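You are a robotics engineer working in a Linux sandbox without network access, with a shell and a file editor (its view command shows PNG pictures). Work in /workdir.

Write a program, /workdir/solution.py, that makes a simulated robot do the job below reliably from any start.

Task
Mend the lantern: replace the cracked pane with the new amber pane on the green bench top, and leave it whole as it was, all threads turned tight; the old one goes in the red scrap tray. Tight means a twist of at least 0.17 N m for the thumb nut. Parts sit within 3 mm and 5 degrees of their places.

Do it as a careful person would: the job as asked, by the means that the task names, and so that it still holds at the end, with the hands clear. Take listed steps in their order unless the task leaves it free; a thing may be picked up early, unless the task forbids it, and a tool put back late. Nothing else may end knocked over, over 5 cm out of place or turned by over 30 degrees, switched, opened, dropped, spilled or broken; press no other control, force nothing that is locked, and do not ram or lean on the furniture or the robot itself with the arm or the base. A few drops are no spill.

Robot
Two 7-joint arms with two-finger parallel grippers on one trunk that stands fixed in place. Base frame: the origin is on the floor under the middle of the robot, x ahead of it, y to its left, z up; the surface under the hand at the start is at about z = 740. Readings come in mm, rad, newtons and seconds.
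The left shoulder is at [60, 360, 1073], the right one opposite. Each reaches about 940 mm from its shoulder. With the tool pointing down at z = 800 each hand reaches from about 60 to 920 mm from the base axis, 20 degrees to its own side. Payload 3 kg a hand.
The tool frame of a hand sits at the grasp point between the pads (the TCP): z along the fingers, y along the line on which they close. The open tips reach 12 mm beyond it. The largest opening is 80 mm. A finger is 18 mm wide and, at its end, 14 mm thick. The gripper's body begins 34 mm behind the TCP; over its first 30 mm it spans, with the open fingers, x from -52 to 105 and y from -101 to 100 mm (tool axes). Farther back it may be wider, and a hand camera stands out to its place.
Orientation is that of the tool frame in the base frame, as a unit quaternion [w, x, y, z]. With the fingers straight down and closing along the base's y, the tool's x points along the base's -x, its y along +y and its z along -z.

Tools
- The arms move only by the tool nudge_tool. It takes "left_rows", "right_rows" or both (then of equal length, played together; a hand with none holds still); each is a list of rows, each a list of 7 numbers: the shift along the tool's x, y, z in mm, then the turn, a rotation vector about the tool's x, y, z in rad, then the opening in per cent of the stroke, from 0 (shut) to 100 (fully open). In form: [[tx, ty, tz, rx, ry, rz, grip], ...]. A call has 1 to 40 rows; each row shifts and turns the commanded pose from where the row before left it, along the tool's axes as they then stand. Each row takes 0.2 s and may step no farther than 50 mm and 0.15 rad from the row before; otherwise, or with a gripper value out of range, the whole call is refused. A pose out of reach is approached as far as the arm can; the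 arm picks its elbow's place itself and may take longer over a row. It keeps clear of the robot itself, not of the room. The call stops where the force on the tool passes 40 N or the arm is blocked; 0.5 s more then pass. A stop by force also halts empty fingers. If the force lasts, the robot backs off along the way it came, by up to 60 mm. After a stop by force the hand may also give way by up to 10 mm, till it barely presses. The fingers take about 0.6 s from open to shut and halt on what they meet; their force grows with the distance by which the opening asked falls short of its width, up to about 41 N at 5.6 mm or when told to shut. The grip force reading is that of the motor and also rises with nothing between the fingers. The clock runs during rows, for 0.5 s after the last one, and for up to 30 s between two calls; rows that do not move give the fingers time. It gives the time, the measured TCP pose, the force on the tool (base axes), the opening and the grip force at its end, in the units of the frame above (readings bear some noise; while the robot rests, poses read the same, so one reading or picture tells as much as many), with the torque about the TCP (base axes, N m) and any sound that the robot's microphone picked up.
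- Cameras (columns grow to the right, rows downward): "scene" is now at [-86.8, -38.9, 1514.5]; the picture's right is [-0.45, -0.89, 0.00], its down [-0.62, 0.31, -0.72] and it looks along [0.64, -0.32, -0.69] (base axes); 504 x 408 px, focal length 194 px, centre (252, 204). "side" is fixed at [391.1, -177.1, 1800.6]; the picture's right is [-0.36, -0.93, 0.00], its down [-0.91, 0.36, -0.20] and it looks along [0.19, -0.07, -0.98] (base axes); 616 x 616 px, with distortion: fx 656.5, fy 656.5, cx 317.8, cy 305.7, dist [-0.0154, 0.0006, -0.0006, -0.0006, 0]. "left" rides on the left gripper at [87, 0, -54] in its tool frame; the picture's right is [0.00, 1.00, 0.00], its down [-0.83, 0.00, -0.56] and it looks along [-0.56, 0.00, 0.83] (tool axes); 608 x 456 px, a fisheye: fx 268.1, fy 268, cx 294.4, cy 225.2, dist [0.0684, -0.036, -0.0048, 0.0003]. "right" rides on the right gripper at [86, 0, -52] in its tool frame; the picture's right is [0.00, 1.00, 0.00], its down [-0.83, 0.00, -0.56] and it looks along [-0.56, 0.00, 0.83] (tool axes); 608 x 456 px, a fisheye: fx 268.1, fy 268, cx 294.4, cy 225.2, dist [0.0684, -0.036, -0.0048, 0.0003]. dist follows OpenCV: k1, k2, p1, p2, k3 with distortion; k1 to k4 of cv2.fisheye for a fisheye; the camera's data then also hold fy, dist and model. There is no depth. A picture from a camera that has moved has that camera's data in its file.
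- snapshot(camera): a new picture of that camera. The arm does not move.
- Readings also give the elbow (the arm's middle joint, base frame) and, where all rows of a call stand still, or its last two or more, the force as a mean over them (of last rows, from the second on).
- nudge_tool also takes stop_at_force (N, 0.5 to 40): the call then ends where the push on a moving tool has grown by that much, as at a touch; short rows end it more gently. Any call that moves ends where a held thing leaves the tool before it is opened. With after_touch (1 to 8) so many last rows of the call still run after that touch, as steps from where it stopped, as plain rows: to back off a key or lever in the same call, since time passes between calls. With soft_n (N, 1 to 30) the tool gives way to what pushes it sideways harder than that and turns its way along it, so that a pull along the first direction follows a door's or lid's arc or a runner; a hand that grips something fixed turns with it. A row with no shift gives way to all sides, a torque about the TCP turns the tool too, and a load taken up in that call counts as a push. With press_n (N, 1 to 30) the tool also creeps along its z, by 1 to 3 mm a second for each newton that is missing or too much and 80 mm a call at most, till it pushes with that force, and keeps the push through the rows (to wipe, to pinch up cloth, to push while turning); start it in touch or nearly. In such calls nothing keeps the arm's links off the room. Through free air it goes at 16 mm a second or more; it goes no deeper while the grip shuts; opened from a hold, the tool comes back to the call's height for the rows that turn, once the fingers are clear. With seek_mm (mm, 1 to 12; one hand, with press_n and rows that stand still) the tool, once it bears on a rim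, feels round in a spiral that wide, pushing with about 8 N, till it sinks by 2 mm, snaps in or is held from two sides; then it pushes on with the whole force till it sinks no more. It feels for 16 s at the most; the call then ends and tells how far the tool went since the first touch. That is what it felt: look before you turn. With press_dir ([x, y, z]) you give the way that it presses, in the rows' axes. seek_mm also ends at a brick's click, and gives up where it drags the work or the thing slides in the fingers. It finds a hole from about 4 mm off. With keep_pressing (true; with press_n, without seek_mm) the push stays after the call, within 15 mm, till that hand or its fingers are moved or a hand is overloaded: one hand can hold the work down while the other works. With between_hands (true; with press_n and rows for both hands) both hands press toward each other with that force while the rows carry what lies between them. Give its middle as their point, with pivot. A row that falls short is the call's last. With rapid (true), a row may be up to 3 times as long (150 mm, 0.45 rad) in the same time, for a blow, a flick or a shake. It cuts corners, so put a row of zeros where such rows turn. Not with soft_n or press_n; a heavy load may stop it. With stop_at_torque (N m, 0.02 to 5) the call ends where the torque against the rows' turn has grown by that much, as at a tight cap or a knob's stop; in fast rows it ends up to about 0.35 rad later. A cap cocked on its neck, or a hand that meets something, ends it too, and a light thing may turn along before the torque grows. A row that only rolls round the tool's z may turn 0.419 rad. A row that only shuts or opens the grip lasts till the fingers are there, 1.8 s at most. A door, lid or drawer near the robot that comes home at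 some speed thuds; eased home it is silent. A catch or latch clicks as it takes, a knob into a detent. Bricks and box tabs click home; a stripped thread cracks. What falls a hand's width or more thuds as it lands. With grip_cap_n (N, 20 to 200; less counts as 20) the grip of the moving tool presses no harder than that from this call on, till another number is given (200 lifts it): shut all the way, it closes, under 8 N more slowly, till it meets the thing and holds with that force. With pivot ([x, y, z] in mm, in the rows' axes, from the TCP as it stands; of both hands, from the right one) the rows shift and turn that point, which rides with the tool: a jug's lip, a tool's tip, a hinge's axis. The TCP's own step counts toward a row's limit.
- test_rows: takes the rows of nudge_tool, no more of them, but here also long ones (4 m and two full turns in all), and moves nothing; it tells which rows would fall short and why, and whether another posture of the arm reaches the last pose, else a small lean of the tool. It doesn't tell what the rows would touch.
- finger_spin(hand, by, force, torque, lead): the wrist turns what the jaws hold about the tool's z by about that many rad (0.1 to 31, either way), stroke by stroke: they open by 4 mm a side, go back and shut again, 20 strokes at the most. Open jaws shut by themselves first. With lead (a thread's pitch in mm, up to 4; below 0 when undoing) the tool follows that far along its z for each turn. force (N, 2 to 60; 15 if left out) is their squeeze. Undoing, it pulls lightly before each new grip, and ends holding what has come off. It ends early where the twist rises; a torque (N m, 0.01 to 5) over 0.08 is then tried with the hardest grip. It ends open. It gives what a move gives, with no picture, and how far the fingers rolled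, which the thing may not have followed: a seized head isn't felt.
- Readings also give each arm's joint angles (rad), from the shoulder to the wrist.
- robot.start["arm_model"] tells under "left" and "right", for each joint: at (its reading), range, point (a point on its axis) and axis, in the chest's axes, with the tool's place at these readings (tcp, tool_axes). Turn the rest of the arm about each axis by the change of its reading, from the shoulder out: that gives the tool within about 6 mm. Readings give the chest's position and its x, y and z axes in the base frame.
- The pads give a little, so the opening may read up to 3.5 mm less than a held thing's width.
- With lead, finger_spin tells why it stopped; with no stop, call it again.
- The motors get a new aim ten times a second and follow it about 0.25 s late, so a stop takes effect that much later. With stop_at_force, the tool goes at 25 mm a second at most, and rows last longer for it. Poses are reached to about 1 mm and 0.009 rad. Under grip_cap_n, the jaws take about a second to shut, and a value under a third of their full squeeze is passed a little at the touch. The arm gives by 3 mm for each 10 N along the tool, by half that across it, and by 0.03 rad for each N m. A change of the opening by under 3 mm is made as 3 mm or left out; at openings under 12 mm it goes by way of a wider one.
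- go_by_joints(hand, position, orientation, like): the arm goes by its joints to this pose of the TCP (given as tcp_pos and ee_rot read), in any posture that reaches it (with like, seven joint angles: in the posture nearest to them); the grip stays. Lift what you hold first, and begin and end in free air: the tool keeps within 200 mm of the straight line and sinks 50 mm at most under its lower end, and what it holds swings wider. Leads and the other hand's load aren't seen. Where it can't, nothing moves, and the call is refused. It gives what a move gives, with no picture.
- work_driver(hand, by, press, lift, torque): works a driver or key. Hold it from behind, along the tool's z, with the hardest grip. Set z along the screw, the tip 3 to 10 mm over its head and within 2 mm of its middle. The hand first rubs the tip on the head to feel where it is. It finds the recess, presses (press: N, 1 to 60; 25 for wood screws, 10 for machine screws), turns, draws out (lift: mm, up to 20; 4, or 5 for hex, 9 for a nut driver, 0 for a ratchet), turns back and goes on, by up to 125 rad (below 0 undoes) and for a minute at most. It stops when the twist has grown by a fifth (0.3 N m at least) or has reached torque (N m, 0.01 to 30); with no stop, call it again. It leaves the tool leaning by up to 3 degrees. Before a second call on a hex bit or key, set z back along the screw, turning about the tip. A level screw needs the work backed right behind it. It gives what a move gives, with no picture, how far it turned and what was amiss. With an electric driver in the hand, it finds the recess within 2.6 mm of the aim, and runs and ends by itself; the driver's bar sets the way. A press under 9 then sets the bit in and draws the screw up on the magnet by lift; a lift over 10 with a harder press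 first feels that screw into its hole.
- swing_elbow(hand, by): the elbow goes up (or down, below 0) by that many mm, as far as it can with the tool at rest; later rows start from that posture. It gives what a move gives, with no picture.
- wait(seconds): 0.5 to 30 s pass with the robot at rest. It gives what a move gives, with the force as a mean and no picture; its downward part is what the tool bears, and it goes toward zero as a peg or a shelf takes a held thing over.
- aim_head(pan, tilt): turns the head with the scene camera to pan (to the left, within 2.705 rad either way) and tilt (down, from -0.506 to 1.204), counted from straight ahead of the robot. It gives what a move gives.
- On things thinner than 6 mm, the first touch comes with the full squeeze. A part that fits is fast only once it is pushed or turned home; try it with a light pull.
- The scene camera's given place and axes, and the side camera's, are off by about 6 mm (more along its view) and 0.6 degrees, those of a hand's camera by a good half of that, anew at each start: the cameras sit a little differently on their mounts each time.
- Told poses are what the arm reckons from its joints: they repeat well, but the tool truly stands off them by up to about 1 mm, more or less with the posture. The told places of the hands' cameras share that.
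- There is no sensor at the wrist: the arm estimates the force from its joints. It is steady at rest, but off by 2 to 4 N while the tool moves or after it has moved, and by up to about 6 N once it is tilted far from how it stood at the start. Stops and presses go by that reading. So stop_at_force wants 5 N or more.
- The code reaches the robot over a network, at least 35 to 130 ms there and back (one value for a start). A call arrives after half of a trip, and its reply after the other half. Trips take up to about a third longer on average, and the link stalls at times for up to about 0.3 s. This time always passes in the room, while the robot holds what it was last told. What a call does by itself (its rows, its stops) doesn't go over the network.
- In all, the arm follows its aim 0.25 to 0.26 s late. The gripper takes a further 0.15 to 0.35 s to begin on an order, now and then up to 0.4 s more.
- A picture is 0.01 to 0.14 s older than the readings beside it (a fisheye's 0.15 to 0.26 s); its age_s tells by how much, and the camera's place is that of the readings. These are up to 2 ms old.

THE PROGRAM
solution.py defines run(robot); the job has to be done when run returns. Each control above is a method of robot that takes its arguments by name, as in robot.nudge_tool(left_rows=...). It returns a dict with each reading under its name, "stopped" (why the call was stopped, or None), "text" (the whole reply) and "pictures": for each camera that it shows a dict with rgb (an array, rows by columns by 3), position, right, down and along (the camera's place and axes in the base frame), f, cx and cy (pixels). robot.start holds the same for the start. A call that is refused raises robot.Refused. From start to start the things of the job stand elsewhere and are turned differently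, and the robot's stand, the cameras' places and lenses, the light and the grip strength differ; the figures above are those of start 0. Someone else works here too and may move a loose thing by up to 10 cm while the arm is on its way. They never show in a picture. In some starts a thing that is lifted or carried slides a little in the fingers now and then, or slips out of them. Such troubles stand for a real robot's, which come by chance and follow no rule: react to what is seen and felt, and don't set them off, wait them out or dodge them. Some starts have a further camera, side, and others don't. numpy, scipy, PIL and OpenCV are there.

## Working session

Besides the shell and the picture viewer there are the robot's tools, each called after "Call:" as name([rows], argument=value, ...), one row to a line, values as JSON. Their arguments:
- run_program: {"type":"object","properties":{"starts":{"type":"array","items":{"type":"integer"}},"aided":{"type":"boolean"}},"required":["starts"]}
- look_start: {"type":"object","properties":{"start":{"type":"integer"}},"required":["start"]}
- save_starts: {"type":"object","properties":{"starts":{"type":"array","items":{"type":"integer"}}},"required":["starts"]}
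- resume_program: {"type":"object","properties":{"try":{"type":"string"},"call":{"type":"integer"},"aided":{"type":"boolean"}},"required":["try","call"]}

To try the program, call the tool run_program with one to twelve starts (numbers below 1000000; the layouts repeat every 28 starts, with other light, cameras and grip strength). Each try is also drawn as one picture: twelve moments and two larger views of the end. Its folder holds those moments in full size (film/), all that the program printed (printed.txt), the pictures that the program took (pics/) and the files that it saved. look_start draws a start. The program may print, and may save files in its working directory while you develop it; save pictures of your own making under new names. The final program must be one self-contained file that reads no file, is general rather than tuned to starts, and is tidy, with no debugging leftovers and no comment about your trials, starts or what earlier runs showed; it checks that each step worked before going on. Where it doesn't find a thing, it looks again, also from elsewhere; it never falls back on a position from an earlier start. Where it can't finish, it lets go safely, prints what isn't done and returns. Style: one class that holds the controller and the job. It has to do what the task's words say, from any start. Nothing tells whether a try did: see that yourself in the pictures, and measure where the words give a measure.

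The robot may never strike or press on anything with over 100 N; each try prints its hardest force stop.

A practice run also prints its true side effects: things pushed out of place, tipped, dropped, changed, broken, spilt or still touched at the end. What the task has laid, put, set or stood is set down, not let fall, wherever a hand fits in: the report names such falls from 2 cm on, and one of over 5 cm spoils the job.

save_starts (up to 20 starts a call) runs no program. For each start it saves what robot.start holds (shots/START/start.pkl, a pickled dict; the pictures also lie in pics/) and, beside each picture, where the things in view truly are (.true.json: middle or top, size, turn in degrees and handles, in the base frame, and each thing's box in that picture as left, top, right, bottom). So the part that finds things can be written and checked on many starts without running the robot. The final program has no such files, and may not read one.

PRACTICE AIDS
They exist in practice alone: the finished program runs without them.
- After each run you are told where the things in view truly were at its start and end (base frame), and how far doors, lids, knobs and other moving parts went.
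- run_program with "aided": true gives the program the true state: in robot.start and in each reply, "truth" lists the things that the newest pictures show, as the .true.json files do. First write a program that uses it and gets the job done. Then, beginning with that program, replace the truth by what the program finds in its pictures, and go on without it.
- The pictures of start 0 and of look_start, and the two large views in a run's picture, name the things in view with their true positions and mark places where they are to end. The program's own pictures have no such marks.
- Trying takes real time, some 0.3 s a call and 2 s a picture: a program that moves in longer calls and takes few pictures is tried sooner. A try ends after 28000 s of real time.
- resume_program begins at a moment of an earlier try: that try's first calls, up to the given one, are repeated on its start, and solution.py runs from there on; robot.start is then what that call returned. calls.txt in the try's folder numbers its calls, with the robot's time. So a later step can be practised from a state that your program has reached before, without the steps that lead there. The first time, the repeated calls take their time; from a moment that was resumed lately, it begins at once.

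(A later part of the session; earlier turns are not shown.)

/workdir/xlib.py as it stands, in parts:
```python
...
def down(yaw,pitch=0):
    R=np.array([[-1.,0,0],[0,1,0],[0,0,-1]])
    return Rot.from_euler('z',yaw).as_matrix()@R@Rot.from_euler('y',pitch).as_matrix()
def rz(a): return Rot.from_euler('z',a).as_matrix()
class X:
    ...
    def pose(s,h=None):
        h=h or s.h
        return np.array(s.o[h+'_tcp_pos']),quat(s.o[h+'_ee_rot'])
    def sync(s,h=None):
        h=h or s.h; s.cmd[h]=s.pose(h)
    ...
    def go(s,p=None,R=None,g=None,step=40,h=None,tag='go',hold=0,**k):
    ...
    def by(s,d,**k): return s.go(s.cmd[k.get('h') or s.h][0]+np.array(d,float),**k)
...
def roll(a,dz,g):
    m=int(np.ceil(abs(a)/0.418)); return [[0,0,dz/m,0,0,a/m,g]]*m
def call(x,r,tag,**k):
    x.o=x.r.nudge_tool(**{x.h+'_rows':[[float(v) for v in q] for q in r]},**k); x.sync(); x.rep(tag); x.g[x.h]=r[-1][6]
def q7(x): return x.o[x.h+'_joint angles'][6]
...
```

View /workdir/my/m.png

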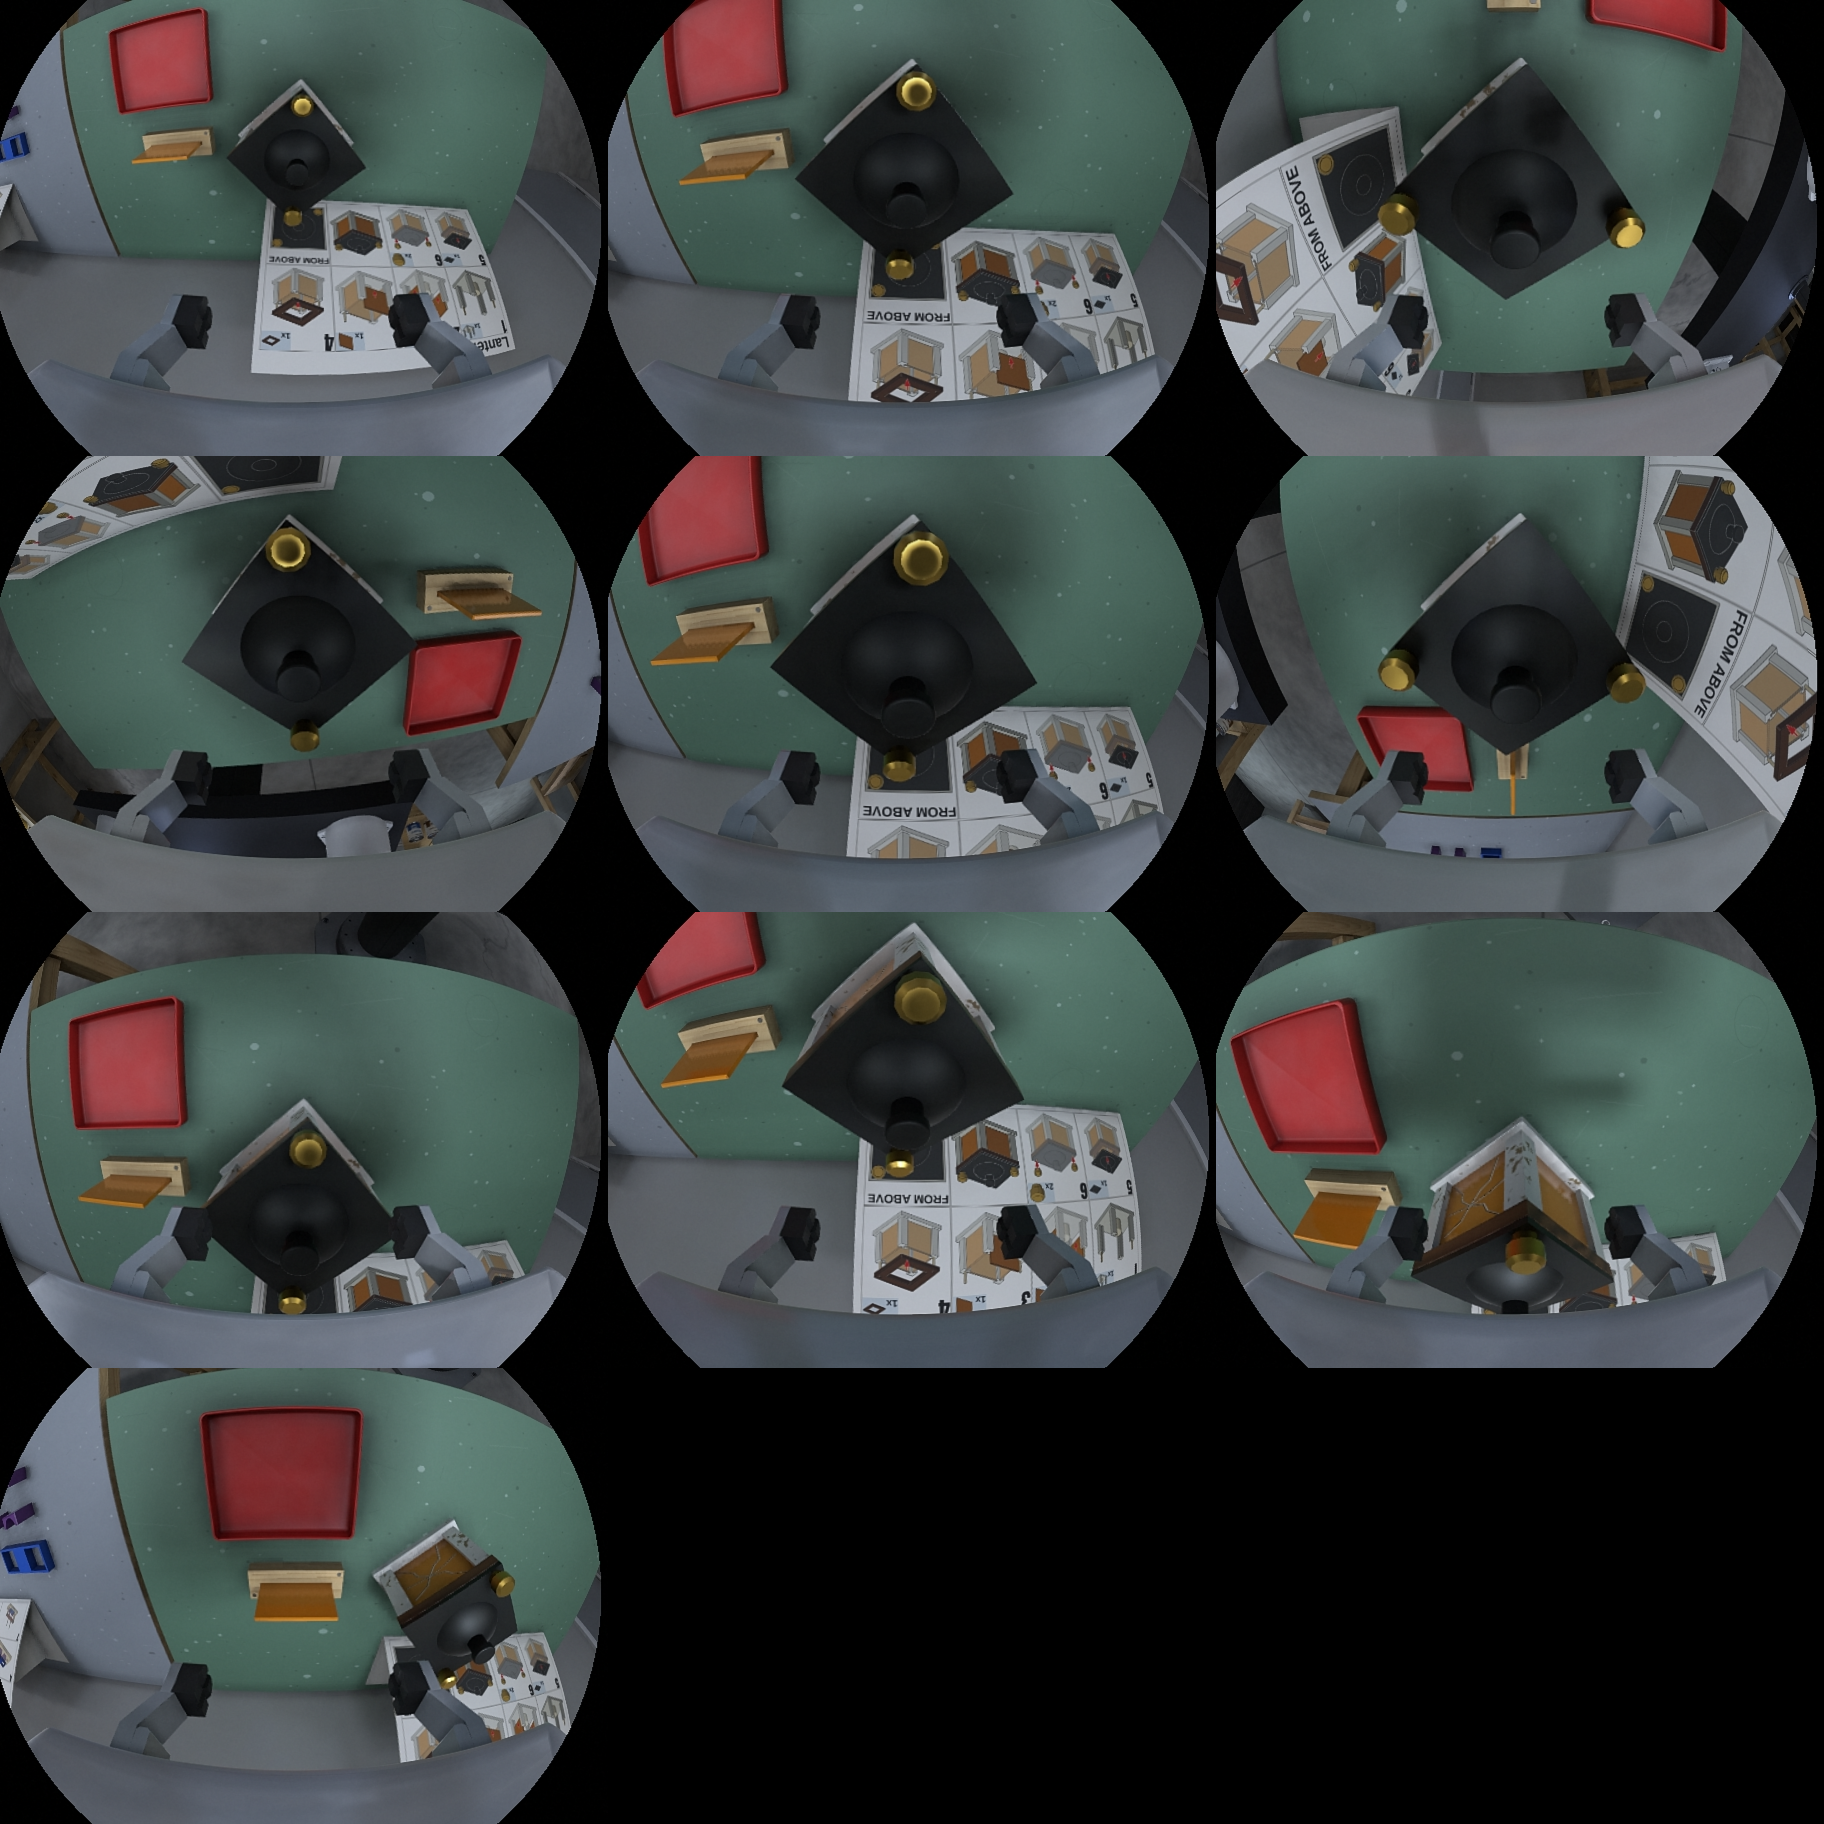

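```bash
cd /workdir; tail -n 45 runs/007_start0/calls.txt | cut -c1-150; tail -n 30 runs/007_start0/printed.txt | cut -c1-260; ls runs/007_start0
```

```text
81 176.0 s nudge_tool
82 176.0 s snapshot
83 177.2 s nudge_tool
84 177.3 s snapshot
85 179.1 s nudge_tool
86 179.1 s snapshot
87 181.0 s nudge_tool
88 181.1 s snapshot
89 182.2 s nudge_tool
90 182.3 s snapshot
91 185.2 s nudge_tool
92 185.3 s snapshot
93 186.2 s nudge_tool
94 187.6 s nudge_tool
95 187.6 s snapshot
96 188.8 s nudge_tool
97 188.8 s snapshot
98 190.2 s nudge_tool
99 190.2 s snapshot
100 191.0 s nudge_tool
101 192.9 s nudge_tool
102 194.5 s nudge_tool
103 194.5 s snapshot
104 196.5 s nudge_tool
105 197.7 s nudge_tool
106 198.6 s nudge_tool
107 198.6 s snapshot
108 199.8 s nudge_tool
109 202.7 s nudge_tool
110 202.8 s snapshot
111 203.9 s nudge_tool
112 204.0 s snapshot
113 205.1 s nudge_tool
114 205.1 s snapshot
115 208.2 s nudge_tool
116 208.2 s snapshot
117 209.4 s nudge_tool
118 209.5 s snapshot
119 210.7 s nudge_tool
120 210.7 s snapshot
121 213.3 s nudge_tool
122 213.3 s snapshot
123 214.1 s nudge_tool
124 215.0 s nudge_tool
125 215.1 s snapshot
     T lantern frame [621.0, -304.0, 847.0] -49.0 0 [840.0, 854.0]
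[188.8] go p [ 581.4 -337.1  864.7] err [ 0.2  1.  -0.8] [ 0.005  0.006 -0.001] F [-1.0, 1.1, -0.7] M [-0.11, -0.08, -0.07] w 23.5 gf 41.0 | None
     T lantern frame [621.0, -304.0, 859.0] -49.0 0 [851.0, 866.0]
[190.2] go p [ 581.5 -337.5  895.5] err [0.3 0.6 0. ] [ 0.005  0.006 -0.001] F [-2.4, -0.7, -0.1] M [0.05, 0.0, -0.03] w 23.5 gf 41.0 | None
     T lantern frame [621.0, -304.0, 889.0] -49.0 0 [882.0, 897.0]
[191.0] go p [ 581.6 -337.8  935. ] err [ 0.4  0.3 -0.5] [ 0.005  0.006 -0.001] F [-1.1, -1.0, -0.8] M [0.11, 0.08, -0.14] w 23.5 gf 40.8 | None
[192.9] go p [611.9 -89.6 935.2] err [1.9 0.4 0.2] [ 0.005  0.006 -0.001] F [-1.4, -0.9, 0.7] M [0.02, -0.03, -0.11] w 23.5 gf 40.9 | None
[194.5] go p [610.5 -88.3 770.3] err [0.5 1.7 0.3] [ 0.004  0.005 -0.001] F [-0.8, 1.0, 1.1] M [-0.18, 0.05, -0.05] w 23.5 gf 41.3 | None
     T lantern frame [650.0, -55.0, 764.0] -49.0 0 [757.0, 771.0]
[196.5] go p [610.3 -88.6 753.1] err [0.3 1.4 8.1] [ 0.009  0.005 -0.001] F [-1.5, 1.0, 2.6] M [-0.09, -0.07, -0.07] w 23.5 gf 40.4 | stopped in row 7 (right hand): the force on the tool changed by as much as was asked; the commanded pose now lies on the row's
     >> stopped in row 7 (right hand): the force on the tool changed by as much as was asked; the commanded pose now lies on the row's line, as far along as the tool got
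[197.7] go p [610.3 -88.6 753. ] err [ 0.   0.  -0.1] [-0.002  0.001  0.   ] F [-1.2, 1.3, 0.9] M [-0.07, -0.03, -0.02] w 43.4 gf 0.1 | None
[198.6] go p [610.6 -88.6 813.2] err [0.3 0.  0.1] [0. 0. 0.] F [-2.0, 0.3, 0.3] M [-0.21, -0.03, -0.02] w 43.4 gf 0.1 | None
     T lantern frame [650.0, -55.0, 747.0] -49.0 0 [740.0, 754.0]
[199.8] go p [610.7 -87.6 932.2] err [ 0.4  1.  -0.9] [-0.003 -0.001  0.   ] F [-0.2, -0.8, 0.6] M [-0.02, 0.19, -0.16] w 43.4 gf 0.0 | None
[202.7] go p [ 620.2 -302.8  950.7] err [-0.2  1.2  0.7] [-0.004  0.     0.004] F [-0.6, 0.7, 1.0] M [-0.1, 0.0, -0.17] w 79.5 gf 0.0 | None
     T white lantern [621.0, -304.0, 807.0] -49.0 0 [740.0, 874.0]
     T lantern frame [650.0, -55.0, 747.0] -49.0 0 [740.0, 754.0]
     T lantern roof [481.0, -140.0, 764.0] -49.0 0 [740.0, 788.0]
[203.9] go p [ 665.8 -264.   890.8] err [0.1 0.6 0.8] [-0.007  0.002 -0.002] F [-2.3, -0.3, 1.6] M [0.05, -0.12, 0.0] w 79.5 gf 0.1 | None
[205.1] go p [ 620.3 -303.8  891.1] err [-0.1  0.2  1.1] [-0.006 -0.    -0.002] F [0.0, -0.2, -0.2] M [0.01, 0.01, -0.01] w 79.5 gf 0.0 | None
[208.2] go p [ 580.7 -337.1  901.1] err [-0.5  1.   1.1] [-0.006  0.001 -0.003] F [-0.6, 1.0, 0.7] M [-0.15, 0.07, -0.15] w 23.8 gf 0.2 | None
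[209.4] go p [ 580.9 -337.3  830. ] err [-0.3  0.8  1. ] [-0.005  0.002 -0.002] F [-1.9, 0.8, 1.0] M [0.0, -0.1, -0.12] w 23.8 gf 0.0 | None
[210.7] go p [ 580.9 -337.8  830. ] err [-0.3  0.3  1. ] [-0.005  0.002 -0.002] F [-1.8, 0.7, 1.2] M [0.02, -0.1, -0.03] w 4.5 gf 40.6 | None
     T cracked pane [581.0, -338.0, 795.0] -49.0 0 [752.0, 839.0]
[213.3] go p [ 580.6 -337.3  929.5] err [-0.6  0.8  0.5] [-0.006  0.001 -0.003] F [-1.4, -1.0, -0.4] M [0.12, 0.04, -0.04] w 4.5 gf 40.4 | None
     T white lantern [621.0, -304.0, 807.0] -49.0 0 [740.0, 874.0]
     T cracked pane [581.0, -338.0, 895.0] -49.0 0 [852.0, 939.0]
[214.1] go p [ 581.3 -336.9  939.8] err [0.1 1.2 0.8] [-0.006  0.001 -0.003] F [-1.4, -0.3, 0.0] M [0.06, 0.09, -0.17] w 4.5 gf 40.5 | None
[215.0] go p [ 607.4 -366.8  940.9] err [0.  1.5 0.9] [-0.005  0.002 -0.001] F [-1.0, -0.3, 1.3] M [0.03, -0.1, -0.11] w 4.5 gf 40.5 | None
calls.txt
film
film.png
pics
printed.txt
solution.py
```

```bash
cd /workdir; cat > solution.py <<'E'
import sys; sys.path.insert(0,'/workdir')
from xlib import *
def brief(x,tag):
    o=x.o;h=x.h
    print(tag,np.round(o[h+'_tcp_pos'],1),'F',o[h+'_contact_force'],'M',o[h+'_moment'],'w',o[h+'_gripper_width'],'STOP' if o['stopped'] else '')
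X.rep=lambda s,tag,h=None:None
def run(robot):
    x=X(robot,'right'); x.g['right']=0
    log=[]
    def snap(tag,show=()):
        s=robot.snapshot(camera='right'); log.append(dict(tag=tag,pic=s['pictures']['right'],o={k:v for k,v in x.o.items() if k!='pictures'},truth=s['truth']))
        for t in s['truth']:
            if t['name'] in show and 'centre' in t: print('    ',t['name'],t['centre'],t['yaw'],t['tilt'])
    R=x.pose()[1]
    p0=np.array([580.9,-337.8,0]);a=np.radians(-49);u=np.array([np.cos(a),np.sin(a),0]);n=np.array([-u[1],u[0],0])
    x.go(p0+[0,0,940],hold=4);snap('pane_above')
    for du,dn in [(0,0),(0,1),(0,-1),(0,2),(0,-2),(1.5,0),(-1.5,0),(3,0),(-3,0)]:
        x.go(p0+du*u+dn*n+[0,0,924],R,hold=3)
        e=x.pose()[0]-p0
        x.go(p0+du*u+dn*n+[0,0,900],R,step=4,stop_at_force=6)
        brief(x,f'{du},{dn} real {e@u:.1f},{e@n:.1f}')
        x.by([0,0,925-x.cmd['right'][0][2]]); 
    x.go(p0+[0,0,924],R,hold=4); snap('pane_near',('white lantern','cracked pane'))
    x.go(p0+[0,0,820],R,step=4,stop_at_force=6);brief(x,'in')
    x.go(g=30,hold=2);x.by([0,0,100],hold=4);snap('open',('white lantern','cracked pane'))
    pickle.dump(log,open('log.pkl','wb'))
E
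```

```text
(no output)
```

Call:
resume_program(try="007_start0", call=125, aided=true)

```text
start 0: the program ran to its end; ended at 255 s after 35 calls; force stops 0; side effects: ln cracked was dropped, not set down; picture: runs/010_start0/film.png
truly, at the start (base frame, mm): white lantern middle [621.0, -303.0, 807.0], turned -50.0 degrees; amber pane middle [588.0, -264.0, 795.0], turned 40.0 degrees; amber pane middle [620.0, -505.0, 791.0], turned -90.0 degrees; lantern frame middle [621.0, -303.0, 847.0], turned -50.0 degrees; lantern roof middle [621.0, -303.0, 878.0], turned -50.0 degrees; thumb nut middle [548.0, -297.0, 871.0], turned -50.0 degrees; thumb nut middle [695.0, -309.0, 871.0], turned -50.0 degrees; cracked pane middle [582.0, -337.0, 795.0], turned -50.0 degrees; red scrap tray top [480.0, -520.0, 744.0], turned -90.0 degrees; red scrap tray middle [480.0, -520.0, 752.0], turned -90.0 degrees
truly, at the end (base frame, mm): white lantern middle [619.0, -305.0, 807.0], turned -50.0 degrees; amber pane middle [659.0, -271.0, 795.0], turned -50.0 degrees; amber pane middle [586.0, -265.0, 795.0], turned 40.0 degrees; amber pane middle [653.0, -344.0, 795.0], turned 41.0 degrees; amber pane middle [620.0, -505.0, 791.0], turned -90.0 degrees; lantern frame middle [650.0, -55.0, 747.0], turned -49.0 degrees; lantern roof middle [481.0, -140.0, 764.0], turned -49.0 degrees; thumb nut middle [440.0, -339.0, 751.0], turned 11.0 degrees; thumb nut middle [440.0, -277.0, 751.0], turned 0.0 degrees; cracked pane middle [580.0, -339.0, 795.0], turned -49.0 degrees; red scrap tray top [480.0, -520.0, 744.0], turned -90.0 degrees; leaflet middle [815.0, -152.0, 885.0], turned -93.0 degrees; red scrap tray middle [480.0, -520.0, 752.0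], turned -90.0 degrees
0,0 real 0.1,0.2 [ 580.8 -338.2  906.3] F [-1.2, 0.4, -1.1] M [0.04, -0.17, -0.09] w 4.5 STOP
0,1 real 0.4,0.9 [ 581.5 -337.4  900. ] F [-1.5, 0.3, 0.3] M [-0.08, -0.11, 0.09] w 4.5 
0,-1 real 0.2,-1.1 [ 580.  -339.   917.9] F [-1.5, -1.4, 2.1] M [0.13, 0.03, -0.09] w 4.5 STOP
0,2 real -0.1,2.9 [ 582.9 -335.8  917.9] F [-0.6, -1.1, 0.2] M [0.18, 0.02, 0.08] w 4.5 STOP
0,-2 real 0.1,-2.1 [ 579.3 -339.1  917.8] F [-0.6, -0.6, 0.7] M [0.16, 0.09, -0.28] w 4.5 STOP
1.5,0 real 2.0,-0.6 [ 582.  -339.3  899.8] F [-0.5, -0.3, 0.7] M [0.13, 0.01, -0.07] w 4.5 
-1.5,0 real -1.0,-0.6 [ 579.8 -337.7  900.1] F [0.9, -0.8, 0.7] M [0.03, -0.01, -0.07] w 4.5 
3,0 real 3.7,-0.2 [ 583.1 -340.9  918. ] F [-2.1, 1.1, 1.5] M [-0.22, -0.04, -0.12] w 4.5 STOP
-3,0 real -3.4,-0.7 [ 578.6 -335.4  917.7] F [-1.4, -0.2, 0.6] M [0.02, 0.01, -0.02] w 4.5 STOP
     white lantern [619.0, -305.0, 807.0] -50.0 0
     cracked pane [581.0, -339.0, 889.0] -49.0 0
in [ 580.6 -337.9  916.4] F [-1.1, -0.2, -0.1] M [0.18, -0.08, -0.12] w 4.5 STOP
     white lantern [619.0, -305.0, 807.0] -50.0 0
     cracked pane [580.0, -339.0, 795.0] -49.0 0
```

```bash
cd /workdir; cat >> xlib.py <<'E'
class Q(X):
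    def __init__(s,r,h='right'):
        super().__init__(r,h); s.log=[]
    def rep(s,tag,h=None): pass
    def brief(s,tag,txt=False):
        o=s.o;h=s.h
        print(f"[{o['time_s']:.0f}]",tag,np.round(o[h+'_tcp_pos'],1),'F',o[h+'_contact_force'],'M',o[h+'_moment'],'w',o[h+'_gripper_width'],'STOP' if o['stopped'] else '')
        if txt:
            for l in o['text'].split('\n'):
                if not l.startswith(('left','right','time_s','chest','head')): print('  >>',l[:300])
    def shot(s,tag,show=()):
        o=s.r.snapshot(camera=s.h); s.log.append(dict(tag=tag,pic=o['pictures'][s.h],o={k:v for k,v in s.o.items() if k!='pictures'},truth=o['truth']))
        pickle.dump(s.log,open('log.pkl','wb'))
        for t in o['truth']:
            if t['name'] in show and 'centre' in t: print('    ',t['name'],t['centre'],t['yaw'],t['tilt'])
        return o['truth']
E
cat > solution.py <<'E'
import sys; sys.path.insert(0,'/workdir')
from xlib import *
def run(robot):
    x=Q(robot,'right')
    R=x.pose()[1]
    a=np.radians(-49);u=np.array([np.cos(a),np.sin(a),0]);n=np.array([-u[1],u[0],0])
    x.go([610.5,-88.8,935],g=55);x.go([610.5,-88.8,800],hold=4);x.shot('frame_pre')
    x.go([610.5,-88.8,753.5],hold=2);x.go(g=0,hold=2);x.by([0,0,40],hold=3);x.shot('frame_held',('lantern frame',))
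    x.by([0,0,130])
    R=rz(np.radians(-0.7))@R
    a=np.radians(-49.7);u=np.array([np.cos(a),np.sin(a),0]);n=np.array([-u[1],u[0],0])
    p0=np.array([619,-305,0])-52*n
    x.go(p0+[0,0,920],R,hold=4);x.shot('frame_above')
    x.go(p0+[0,0,893],R,hold=4);x.shot('frame_near',('lantern frame','white lantern'))
    for du,dn in [(0,0),(0,1.5),(0,-1.5),(1.5,0),(-1.5,0),(0,3),(3,0)]:
        x.go(p0+du*u+dn*n+[0,0,893],R,hold=3)
        e=x.pose()[0]-p0
        x.go(p0+du*u+dn*n+[0,0,873],R,step=4,stop_at_force=6)
        x.brief(f'{du},{dn} real {e@u:.1f},{e@n:.1f}')
        x.by([0,0,893-x.cmd['right'][0][2]]); 
    x.go(p0+2*u+2*n+[0,0,891],R,hold=4); x.shot('frame_near2',('white lantern','lantern frame'))
    x.go(hold=2,press_n=8,seek_mm=4);x.brief('seek',True); x.sync()
    x.shot('frame_in',('white lantern','lantern frame'))
E
```

```text
(no output)
```

Call:
resume_program(try="010_start0", call=160, aided=true)

```text
start 0: the program ran to its end; ended at 302 s after 37 calls; force stops 0; side effects: ln frame is still touched; ln cracked was dropped, not set down; picture: runs/011_start0/film.png
truly, at the start (base frame, mm): white lantern middle [621.0, -303.0, 807.0], turned -50.0 degrees; amber pane middle [588.0, -264.0, 795.0], turned 40.0 degrees; amber pane middle [620.0, -505.0, 791.0], turned -90.0 degrees; lantern frame middle [621.0, -303.0, 847.0], turned -50.0 degrees; lantern roof middle [621.0, -303.0, 878.0], turned -50.0 degrees; thumb nut middle [548.0, -297.0, 871.0], turned -50.0 degrees; thumb nut middle [695.0, -309.0, 871.0], turned -50.0 degrees; cracked pane middle [582.0, -337.0, 795.0], turned -50.0 degrees; red scrap tray top [480.0, -520.0, 744.0], turned -90.0 degrees; red scrap tray middle [480.0, -520.0, 752.0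], turned -90.0 degrees
truly, at the end (base frame, mm): white lantern middle [618.0, -306.0, 807.0], turned -50.0 degrees; amber pane middle [658.0, -273.0, 795.0], turned -50.0 degrees; amber pane middle [585.0, -266.0, 795.0], turned 40.0 degrees; amber pane middle [652.0, -346.0, 795.0], turned 40.0 degrees; amber pane middle [620.0, -505.0, 791.0], turned -90.0 degrees; lantern frame middle [618.0, -306.0, 847.0], turned -50.0 degrees; lantern roof middle [481.0, -140.0, 764.0], turned -49.0 degrees; thumb nut middle [440.0, -339.0, 751.0], turned 11.0 degrees; thumb nut middle [440.0, -277.0, 751.0], turned 0.0 degrees; cracked pane middle [578.0, -340.0, 795.0], turned -50.0 degrees; red scrap tray top [480.0, -520.0, 744.0], turned -90.0 degrees; red scrap tray middle [480.0, -520.0, 752.0], turned -90.0 degrees; leaflet middle [815.0, -152.0, 885.0], turned -93.0 degrees
     lantern frame [650.0, -56.0, 787.0] -49.0 0
     white lantern [619.0, -305.0, 807.0] -50.0 0
     lantern frame [619.0, -306.0, 887.0] -50.0 0
[272] 0,0 real 0.3,-0.3 [ 579.7 -339.3  873.5] F [-0.7, 0.5, 0.2] M [-0.08, 0.15, -0.04] w 23.5 
[276] 0,1.5 real 0.7,1.3 [ 580.6 -339.1  886.7] F [-1.9, 0.8, -1.3] M [-0.1, -0.12, -0.1] w 23.5 STOP
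[279] 0,-1.5 real -0.6,-0.8 [ 578.  -338.7  872.9] F [0.3, -0.3, -0.2] M [0.01, 0.26, -0.01] w 23.5 
[282] 1.5,0 real 1.0,0.3 [ 580.2 -339.   886.6] F [-2.6, -1.4, 0.9] M [0.07, -0.06, -0.15] w 23.5 STOP
[286] -1.5,0 real -0.7,0.3 [ 578.8 -337.7  886.6] F [-0.9, -1.0, 2.6] M [0.06, 0.04, 0.02] w 23.5 STOP
[289] 0,3 real -0.4,2.9 [ 581.3 -336.9  886.8] F [-2.2, 1.1, 1.3] M [-0.23, -0.22, -0.2] w 23.5 STOP
[292] 3,0 real 2.9,0.2 [ 581.6 -340.8  886.9] F [-0.7, -1.2, 1.7] M [0.04, 0.04, -0.04] w 23.5 STOP
     white lantern [619.0, -306.0, 807.0] -50.0 0
     lantern frame [622.0, -306.0, 885.0] -50.0 0
[302] seek [ 577.9 -339.4  853. ] F [-3.7, -1.2, 2.2] M [0.07, -0.21, -0.07] w 23.5 STOP
  >> the right tool went since the first touch: [-4.3, -0.5, -33.5]
  >> stopped in row 3 (right hand): it sank and bears again, or is held from two sides; the commanded pose is now the measured one
     white lantern [618.0, -306.0, 807.0] -50.0 0
     lantern frame [618.0, -306.0, 847.0] -50.0 0
```

```bash
cd /workdir; cat > solution.py <<'E'
import sys; sys.path.insert(0,'/workdir')
from xlib import *
def run(robot):
    x=Q(robot,'right'); x.g['right']=0
    x.go(g=50,hold=2);x.by([0,0,90],hold=4);x.shot('frame_on')
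    R=down(np.radians(-49+45+90))
    x.go([481,-140,940],R,g=80);x.go([481,-140,830],hold=4);x.shot('roof_pre')
    x.go([481,-140,781.5],hold=3);x.go(g=0,hold=2);x.brief('grip');x.by([0,0,40],hold=3);x.shot('roof_held',('lantern roof',))
    x.by([0,0,140])
    R=rz(np.radians(-1))@R
    p0=np.array([618,-306,0])
    x.go(p0+[0,0,960],R,hold=4);x.shot('roof_above')
    x.go(p0+[0,0,922],R,hold=4);x.shot('roof_near',('lantern roof','white lantern'))
    x.go(p0+[0,0,893],R,step=4,stop_at_force=6);x.brief('down')
    if x.pose()[0][2]>900:
        x.go(hold=2,press_n=8,seek_mm=4);x.brief('seek',True); x.sync()
    x.shot('roof_in',('lantern roof','white lantern'))
    x.go(g=80,hold=2);x.by([0,0,60],hold=4);T=x.shot('roof_on',('lantern roof','white lantern'))
    # nut
    R=down(0)
    x.go([440,-277,950],R,g=50);x.go([440,-277,800],hold=4);x.shot('nut_pre')
    x.go([440,-277,756],hold=3);x.go(g=0,hold=2);x.brief('grip');x.by([0,0,40],hold=3);x.shot('nut_held',('thumb nut',))
    x.by([0,0,140])
    L=[t for t in T if t['name']=='white lantern'][0];c=np.array(L['centre'])*[1,1,0];a=np.radians(L['yaw'])
    s=c+rz(a)@[-52,-52,0]
    R=down(2.0)
    x.go(s+[0,0,930],R,hold=4);x.shot('nut_above',('thumb nut',))
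    x.go(s+[0,0,897],R,hold=4);x.shot('nut_near',('thumb nut',));print(s)
E
```

```text
(no output)
```

Call:
resume_program(try="011_start0", call=197, aided=true)

```text
start 0: the program ran to its end; ended at 345 s after 32 calls; force stops 0; side effects: ln nut2 is still touched; ln cracked was dropped, not set down; picture: runs/012_start0/film.png
truly, at the start (base frame, mm): white lantern middle [621.0, -303.0, 807.0], turned -50.0 degrees; amber pane middle [588.0, -264.0, 795.0], turned 40.0 degrees; amber pane middle [620.0, -505.0, 791.0], turned -90.0 degrees; lantern frame middle [621.0, -303.0, 847.0], turned -50.0 degrees; lantern roof middle [621.0, -303.0, 878.0], turned -50.0 degrees; thumb nut middle [548.0, -297.0, 871.0], turned -50.0 degrees; thumb nut middle [695.0, -309.0, 871.0], turned -50.0 degrees; cracked pane middle [582.0, -337.0, 795.0], turned -50.0 degrees; red scrap tray top [480.0, -520.0, 744.0], turned -90.0 degrees; red scrap tray middle [480.0, -520.0, 752.0], turned -90.0 degrees
truly, at the end (base frame, mm): white lantern middle [618.0, -306.0, 807.0], turned -50.0 degrees; amber pane middle [658.0, -273.0, 795.0], turned -50.0 degrees; amber pane middle [585.0, -266.0, 795.0], turned 40.0 degrees; amber pane middle [652.0, -346.0, 795.0], turned 40.0 degrees; amber pane middle [620.0, -505.0, 791.0], turned -90.0 degrees; lantern frame middle [618.0, -306.0, 847.0], turned -50.0 degrees; lantern roof middle [618.0, -306.0, 878.0], turned -50.0 degrees; thumb nut middle [440.0, -339.0, 751.0], turned 11.0 degrees; thumb nut middle [543.0, -299.0, 891.0], turned 115.0 degrees; cracked pane middle [578.0, -340.0, 795.0], turned -50.0 degrees; red scrap tray top [480.0, -520.0, 744.0], turned -90.0 degrees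; red scrap tray middle [480.0, -520.0, 752.0], turned -90.0 degrees; leaflet middle [815.0, -152.0, 885.0], turned -93.0 degrees
[314] grip [ 481.2 -139.7  781.3] F [-2.6, 0.4, -0.1] M [-0.12, -0.01, -0.04] w 26.9 
     lantern roof [481.0, -140.0, 804.0] -49.0 0
     white lantern [618.0, -306.0, 807.0] -50.0 0
     lantern roof [618.0, -306.0, 905.0] -50.0 0
[324] down [ 618.9 -305.7  895.5] F [-1.6, 1.8, 1.4] M [-0.18, -0.09, -0.16] w 26.9 STOP
     white lantern [618.0, -306.0, 807.0] -50.0 0
     lantern roof [619.0, -306.0, 878.0] -50.0 0
     white lantern [618.0, -306.0, 807.0] -50.0 0
     lantern roof [618.0, -306.0, 878.0] -50.0 0
[336] grip [ 438.8 -276.8  756.2] F [-0.5, -1.0, 0.9] M [0.16, 0.19, -0.03] w 24.4 
     thumb nut [440.0, -339.0, 751.0] 11.0 0
     thumb nut [440.0, -277.0, 791.0] 0.0 0
     thumb nut [440.0, -339.0, 751.0] 11.0 0
     thumb nut [543.0, -299.0, 924.0] 115.0 1
     thumb nut [440.0, -339.0, 751.0] 11.0 0
     thumb nut [543.0, -299.0, 891.0] 115.0 1
[ 544.741 -299.591    0.   ]
```

```bash
cd /workdir; cat > solution.py <<'E'
import sys; sys.path.insert(0,'/workdir')
from xlib import *
def nut(x):
    T=[t for t in x.shot('s') if t['name']=='thumb nut' and 'centre' in t and t['centre'][2]>800]
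    L=[t for t in x.log[-1]['truth'] if t['name']=='white lantern' and 'centre' in t]
    print('      ',T[0]['centre'],T[0]['yaw'],T[0]['tilt'],L[0]['centre'],L[0]['yaw'],'q7',q7(x))
def run(robot):
    x=Q(robot,'right'); x.g['right']=0
    x.by([1.5,-0.5,0],hold=3);nut(x)
    x.by([0,0,-16],step=3,stop_at_force=6);x.brief('touch');nut(x)
    x.sync()
    for i in range(5):
        call(x,roll(0.8,0.8/6.28,0),'',press_n=4);x.brief('roll',True);nut(x)
    x.by([0,0,3],hold=2);x.brief('pull');nut(x)
    x.by([0,0,-3],hold=2);x.brief('back');nut(x)
E
```

```text
(no output)
```

Call:
resume_program(try="012_start0", call=229, aided=true)

```text
start 0: the program ran to its end; ended at 357 s after 18 calls; force stops 0; side effects: ln nut2 is still touched; ln cracked was dropped, not set down; picture: runs/013_start0/film.png
truly, at the start (base frame, mm): white lantern middle [621.0, -303.0, 807.0], turned -50.0 degrees; amber pane middle [588.0, -264.0, 795.0], turned 40.0 degrees; amber pane middle [620.0, -505.0, 791.0], turned -90.0 degrees; lantern frame middle [621.0, -303.0, 847.0], turned -50.0 degrees; lantern roof middle [621.0, -303.0, 878.0], turned -50.0 degrees; thumb nut middle [548.0, -297.0, 871.0], turned -50.0 degrees; thumb nut middle [695.0, -309.0, 871.0], turned -50.0 degrees; cracked pane middle [582.0, -337.0, 795.0], turned -50.0 degrees; red scrap tray top [480.0, -520.0, 744.0], turned -90.0 degrees; red scrap tray middle [480.0, -520.0, 752.0], turned -90.0 degrees
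truly, at the end (base frame, mm): white lantern middle [617.0, -307.0, 807.0], turned -50.0 degrees; amber pane middle [657.0, -273.0, 795.0], turned -50.0 degrees; amber pane middle [584.0, -267.0, 795.0], turned 40.0 degrees; amber pane middle [652.0, -347.0, 795.0], turned 40.0 degrees; amber pane middle [620.0, -505.0, 791.0], turned -90.0 degrees; lantern frame middle [617.0, -308.0, 847.0], turned -50.0 degrees; lantern roof middle [617.0, -307.0, 878.0], turned -50.0 degrees; thumb nut middle [440.0, -339.0, 751.0], turned 11.0 degrees; thumb nut middle [544.0, -301.0, 876.0], turned -115.0 degrees; cracked pane middle [578.0, -341.0, 795.0], turned -50.0 degrees; red scrap tray top [480.0, -520.0, 744.0], turned -90.0 degrees; red scrap tray middle [480.0, -520.0, 752.0], turned -90.0 degrees; leaflet middle [815.0, -152.0, 885.0], turned -93.0 degrees
       [545.0, -300.0, 891.0] 115.0 1 [618.0, -306.0, 807.0] -50.0 q7 -1.709
[348] touch [ 545.4 -300.4  882.2] F [0.1, -0.4, 1.0] M [0.14, 0.17, -0.19] w 24.1 STOP
       [545.0, -300.0, 877.0] 115.0 0 [618.0, -306.0, 807.0] -50.0 q7 -1.665
[350] roll [ 544.9 -300.4  882. ] F [-2.8, -1.2, 4.3] M [0.14, -0.04, -0.08] w 24.1 
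       [545.0, -300.0, 877.0] 69.0 0 [618.0, -306.0, 807.0] -50.0 q7 -0.915
[351] roll [ 544.8 -300.   881.9] F [-5.3, 0.5, 3.8] M [0.16, -0.07, 0.07] w 24.1 
       [545.0, -300.0, 877.0] 23.0 0 [618.0, -306.0, 807.0] -50.0 q7 -0.148
[352] roll [ 544.9 -299.5  881.8] F [-5.1, 1.7, 2.1] M [0.04, 0.09, -0.12] w 24.1 
       [545.0, -300.0, 877.0] -23.0 0 [618.0, -306.0, 807.0] -50.0 q7 0.623
[353] roll [ 544.9 -299.2  881.7] F [-3.0, 3.5, 3.6] M [-0.07, 0.19, -0.11] w 24.1 
       [545.0, -300.0, 876.0] -69.0 0 [618.0, -306.0, 807.0] -50.0 q7 1.395
[354] roll [ 544.8 -301.7  881.6] F [-2.8, -1.2, 3.7] M [-0.14, 0.02, -0.12] w 24.4 
       [545.0, -302.0, 876.0] -115.0 0 [618.0, -308.0, 807.0] -49.0 q7 2.094
[356] pull [ 544.8 -300.1  881.8] F [-1.9, 0.7, -3.7] M [-0.11, -0.04, -0.03] w 24.4 
       [544.0, -301.0, 877.0] -115.0 0 [618.0, -307.0, 807.0] -50.0 q7 2.073
[357] back [ 544.6 -300.1  881.5] F [-3.5, 0.1, 3.4] M [0.0, -0.14, -0.04] w 24.1 
       [544.0, -301.0, 876.0] -115.0 0 [617.0, -307.0, 807.0] -50.0 q7 2.072
```

```bash
cd /workdir; cat > solution.py <<'E'
import sys; sys.path.insert(0,'/workdir')
from xlib import *
def nut(x):
    T=[t for t in x.shot('s') if t['name']=='thumb nut' and 'centre' in t and t['centre'][2]>800]
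    L=[t for t in x.log[-1]['truth'] if t['name']=='white lantern' and 'centre' in t]
    print('      ',T[0]['centre'],T[0]['yaw'],T[0]['tilt'],L[0]['centre'],L[0]['yaw'],'q7',q7(x))
    return np.array(T[0]['centre'])
def run(robot):
    x=Q(robot,'right'); x.g['right']=0
    M=[]
    for i in range(8):
        o=robot.wait(seconds=0.5); M.append(o['right_moment'][2])
    print(M,[k for k in o if k.startswith('right')])
    c=nut(x)
    for k in range(8):
        x.go(g=42,hold=1)
        call(x,roll(-3.3-q7(x),0,42),'')
        x.go([c[0],c[1],x.pose()[0][2]],down(Rot.from_matrix(x.pose()[1]@down(0).T).as_rotvec()[2]),hold=1)
        x.go(g=0,hold=2)
        call(x,roll(5.0,5/6.28,0),'',stop_at_torque=0.2);x.brief('roll',True);c=nut(x)
        if x.o['stopped'] and c[2]<872.5: break
E
```

```text
(no output)
```

Call:
resume_program(try="013_start0", call=247, aided=true)

```text
start 0: the program ran to its end; ended at 447 s after 57 calls; force stops 0; side effects: ln nut2 is still touched; ln cracked was dropped, not set down; picture: runs/014_start0/film.png
truly, at the start (base frame, mm): white lantern middle [621.0, -303.0, 807.0], turned -50.0 degrees; amber pane middle [588.0, -264.0, 795.0], turned 40.0 degrees; amber pane middle [620.0, -505.0, 791.0], turned -90.0 degrees; lantern frame middle [621.0, -303.0, 847.0], turned -50.0 degrees; lantern roof middle [621.0, -303.0, 878.0], turned -50.0 degrees; thumb nut middle [548.0, -297.0, 871.0], turned -50.0 degrees; thumb nut middle [695.0, -309.0, 871.0], turned -50.0 degrees; cracked pane middle [582.0, -337.0, 795.0], turned -50.0 degrees; red scrap tray top [480.0, -520.0, 744.0], turned -90.0 degrees; red scrap tray middle [480.0, -520.0, 752.0], turned -90.0 degrees
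truly, at the end (base frame, mm): white lantern middle [616.0, -309.0, 807.0], turned -49.0 degrees; amber pane middle [582.0, -269.0, 795.0], turned 41.0 degrees; amber pane middle [620.0, -505.0, 791.0], turned -90.0 degrees; lantern frame middle [616.0, -309.0, 847.0], turned -49.0 degrees; lantern roof middle [616.0, -309.0, 878.0], turned -49.0 degrees; thumb nut middle [440.0, -339.0, 751.0], turned 11.0 degrees; thumb nut middle [543.0, -304.0, 871.0], turned 97.0 degrees; cracked pane middle [577.0, -343.0, 795.0], turned -49.0 degrees; red scrap tray top [480.0, -520.0, 744.0], turned -90.0 degrees; red scrap tray middle [480.0, -520.0, 752.0], turned -90.0 degrees; leaflet middle [815.0, -152.0, 885.0], turned -93.0 degrees
[-0.03, -0.04, -0.02, -0.03, -0.02, -0.02, -0.02, -0.02] ['right_tcp_pos', 'right_ee_rot', 'right_contact_force', 'right_mean force', 'right_moment', 'right_gripper_width', 'right_grasp_force', 'right_joint angles', 'right_elbow']
       [544.0, -301.0, 876.0] -115.0 0 [617.0, -307.0, 807.0] -50.0 q7 2.072
[375] roll [ 544.2 -301.3  880.4] F [-1.2, -1.0, 0.6] M [0.07, -0.03, -0.16] w 24.1 STOP
  >> stopped in row 5 (right hand): the torque grew by the amount asked; the commanded pose is now the measured one
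       [544.0, -301.0, 876.0] 139.0 0 [617.0, -307.0, 807.0] -50.0 q7 -1.36
[385] roll [ 544.2 -301.3  879.6] F [-2.0, 1.4, 1.8] M [-0.1, 0.02, -0.09] w 23.8 
       [544.0, -301.0, 875.0] -148.0 0 [617.0, -307.0, 807.0] -50.0 q7 1.628
[396] roll [ 544.3 -301.3  878.2] F [-2.1, 0.7, 1.9] M [-0.02, -0.09, -0.13] w 23.5 
       [544.0, -301.0, 874.0] -74.0 0 [617.0, -307.0, 807.0] -50.0 q7 1.707
[408] roll [ 543.7 -301.8  877.3] F [-2.3, 0.4, 4.3] M [-0.1, -0.16, -0.13] w 24.4 
       [544.0, -302.0, 874.0] 0.0 0 [617.0, -307.0, 807.0] -50.0 q7 1.709
[418] roll [ 543.7 -302.6  876.2] F [-1.5, 1.7, 5.1] M [-0.01, 0.04, -0.01] w 23.5 
       [544.0, -303.0, 873.0] 72.0 0 [617.0, -308.0, 807.0] -49.0 q7 1.709
[428] roll [ 543.6 -303.7  874.5] F [-1.6, -2.4, 2.3] M [0.01, 0.19, -0.02] w 24.1 
       [543.0, -303.0, 872.0] 145.0 0 [617.0, -309.0, 807.0] -49.0 q7 1.686
[437] roll [ 543.3 -303.1  873.6] F [-1.9, -0.1, 4.4] M [-0.05, 0.2, 0.05] w 24.1 
       [543.0, -303.0, 871.0] -142.0 0 [617.0, -309.0, 807.0] -49.0 q7 1.71
[446] roll [ 543.4 -302.8  873.1] F [0.3, 0.0, -0.4] M [0.09, 0.02, -0.2] w 24.1 STOP
  >> stopped in row 6 (right hand): the torque grew by the amount asked; the commanded pose is now the measured one
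       [543.0, -304.0, 871.0] 97.0 0 [616.0, -309.0, 807.0] -49.0 q7 -1.114
```

```bash
cd /workdir; cat > solution.py <<'E'
import sys; sys.path.insert(0,'/workdir')
from xlib import *
def nut(x,tag):
    o=x.r.wait(seconds=1.0)
    T=[t for t in x.shot('s') if t['name']=='thumb nut' and 'centre' in t and t['centre'][2]>800]
    L=[t for t in x.log[-1]['truth'] if t['name']=='white lantern' and 'centre' in t]
    print(tag,o['right_moment'],o['right_mean force'],T[0]['centre'],T[0]['yaw'],L[0]['centre'][:2],L[0]['yaw'],'q7',q7(x),o['right_gripper_width'],[l for l in x.o['text'].split('\n') if 'sound' in l or 'crack' in l])
def run(robot):
    x=Q(robot,'right'); x.g['right']=0
    nut(x,'start')
    for k in range(14):
        call(x,roll(0.03,0,0),'');nut(x,k)
    x.go(g=42,hold=2);nut(x,'open')
    x.go(g=0,hold=2);nut(x,'shut')
    for k in range(8):
        call(x,roll(-0.03,0,0),'');nut(x,k)
E
```

```text
(no output)
```

Call:
resume_program(try="014_start0", call=304, aided=true)

```text
start 0: the program ran to its end; ended at 506 s after 74 calls; force stops 0; side effects: ln nut2 is still touched; ln cracked was dropped, not set down; picture: runs/015_start0/film.png
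truly, at the start (base frame, mm): white lantern middle [621.0, -303.0, 807.0], turned -50.0 degrees; amber pane middle [588.0, -264.0, 795.0], turned 40.0 degrees; amber pane middle [620.0, -505.0, 791.0], turned -90.0 degrees; lantern frame middle [621.0, -303.0, 847.0], turned -50.0 degrees; lantern roof middle [621.0, -303.0, 878.0], turned -50.0 degrees; thumb nut middle [548.0, -297.0, 871.0], turned -50.0 degrees; thumb nut middle [695.0, -309.0, 871.0], turned -50.0 degrees; cracked pane middle [582.0, -337.0, 795.0], turned -50.0 degrees; red scrap tray top [480.0, -520.0, 744.0], turned -90.0 degrees; red scrap tray middle [480.0, -520.0, 752.0], turned -90.0 degrees
truly, at the end (base frame, mm): white lantern middle [615.0, -318.0, 807.0], turned -56.0 degrees; amber pane middle [586.0, -274.0, 795.0], turned 34.0 degrees; amber pane middle [620.0, -505.0, 791.0], turned -90.0 degrees; lantern frame middle [615.0, -318.0, 847.0], turned -56.0 degrees; lantern roof middle [615.0, -318.0, 878.0], turned -56.0 degrees; thumb nut middle [440.0, -339.0, 751.0], turned 11.0 degrees; thumb nut middle [543.0, -304.0, 871.0], turned 86.0 degrees; cracked pane middle [571.0, -347.0, 795.0], turned -56.0 degrees; red scrap tray top [480.0, -520.0, 744.0], turned -90.0 degrees; red scrap tray middle [480.0, -520.0, 752.0], turned -90.0 degrees; leaflet middle [815.0, -152.0, 885.0], turned -93.0 degrees
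0] 94.0 [616.0, -309.0] -49.0 q7 -1.061 24.1 []
2 [-0.05, 0.1, 0.0] [-0.48, -0.06, 0.06] [543.0, -304.0, 871.0] 92.0 [616.0, -309.0] -49.0 q7 -1.035 24.1 []
3 [-0.02, -0.03, 0.0] [-2.03, -0.38, -0.02] [543.0, -304.0, 871.0] 91.0 [616.0, -309.0] -49.0 q7 -1.005 24.1 []
4 [-0.13, -0.17, 0.02] [-2.9, 0.55, 1.56] [543.0, -304.0, 871.0] 89.0 [616.0, -309.0] -49.0 q7 -0.979 24.1 []
5 [0.11, -0.24, 0.04] [-1.55, -0.95, -0.04] [543.0, -304.0, 871.0] 87.0 [616.0, -309.0] -49.0 q7 -0.946 24.1 []
6 [0.08, -0.17, 0.0] [-2.07, -1.21, 0.71] [543.0, -303.0, 871.0] 86.0 [616.0, -309.0] -49.0 q7 -0.923 24.1 []
7 [0.14, -0.14, 0.11] [-1.85, 0.49, 0.03] [543.0, -303.0, 871.0] 84.0 [616.0, -309.0] -50.0 q7 -0.888 24.1 []
8 [0.22, -0.15, -0.03] [-1.41, 0.19, 1.31] [543.0, -303.0, 871.0] 83.0 [616.0, -310.0] -50.0 q7 -0.862 24.1 []
9 [0.18, -0.09, -0.02] [-2.4, -1.45, 2.04] [543.0, -304.0, 871.0] 81.0 [616.0, -312.0] -52.0 q7 -0.829 24.1 []
10 [0.06, -0.19, -0.04] [-1.35, 2.73, 0.66] [543.0, -303.0, 871.0] 80.0 [616.0, -313.0] -53.0 q7 -0.803 24.1 []
11 [0.2, 0.11, 0.02] [-0.74, -0.4, -0.39] [543.0, -304.0, 871.0] 78.0 [615.0, -316.0] -54.0 q7 -0.77 24.1 []
12 [0.13, 0.04, 0.07] [-0.57, 1.17, -0.07] [543.0, -303.0, 871.0] 76.0 [615.0, -317.0] -56.0 q7 -0.74 24.1 []
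13 [-0.02, -0.05, 0.15] [-2.24, -0.28, 1.64] [543.0, -303.0, 871.0] 75.0 [615.0, -318.0] -57.0 q7 -0.714 24.1 []
open [0.01, 0.0, 0.01] [-1.79, -0.99, 1.36] [543.0, -303.0, 871.0] 75.0 [615.0, -318.0] -57.0 q7 -0.702 33.9 []
shut [0.04, 0.02, -0.02] [-1.81, -0.89, 1.78] [543.0, -303.0, 871.0] 75.0 [615.0, -318.0] -57.0 q7 -0.702 24.1 []
0 [-0.07, -0.14, -0.23] [-2.07, -0.68, 0.92] [543.0, -303.0, 871.0] 76.0 [615.0, -318.0] -56.0 q7 -0.723 24.1 []
1 [-0.05, -0.08, -0.13] [-1.69, -0.54, -0.35] [543.0, -303.0, 871.0] 77.0 [615.0, -318.0] -56.0 q7 -0.754 24.1 []
2 [-0.17, -0.09, -0.1] [-2.12, 0.1, 0.15] [543.0, -303.0, 871.0] 79.0 [615.0, -318.0] -56.0 q7 -0.782 24.1 []
3 [-0.13, -0.08, -0.1] [-2.18, 0.05, -1.02] [543.0, -303.0, 871.0] 80.0 [615.0, -318.0] -56.0 q7 -0.817 24.1 []
4 [-0.04, -0.05, -0.08] [-2.58, -0.69, -0.91] [543.0, -303.0, 871.0] 82.0 [615.0, -318.0] -56.0 q7 -0.841 24.1 []
5 [0.06, -0.1, 0.04] [-3.26, -0.14, -0.62] [543.0, -304.0, 871.0] 83.0 [615.0, -318.0] -56.0 q7 -0.878 23.8 []
6 [-0.13, -0.02, -0.05] [-1.99, 1.02, 0.37] [543.0, -304.0, 871.0] 84.0 [615.0, -318.0] -56.0 q7 -0.902 23.8 []
7 [-0.16, -0.07, -0.07] [-2.9, 0.48, 0.36] [543.0, -304.0, 871.0] 86.0 [615.0, -318.0] -56.0 q7 -0.935 23.8 []
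```

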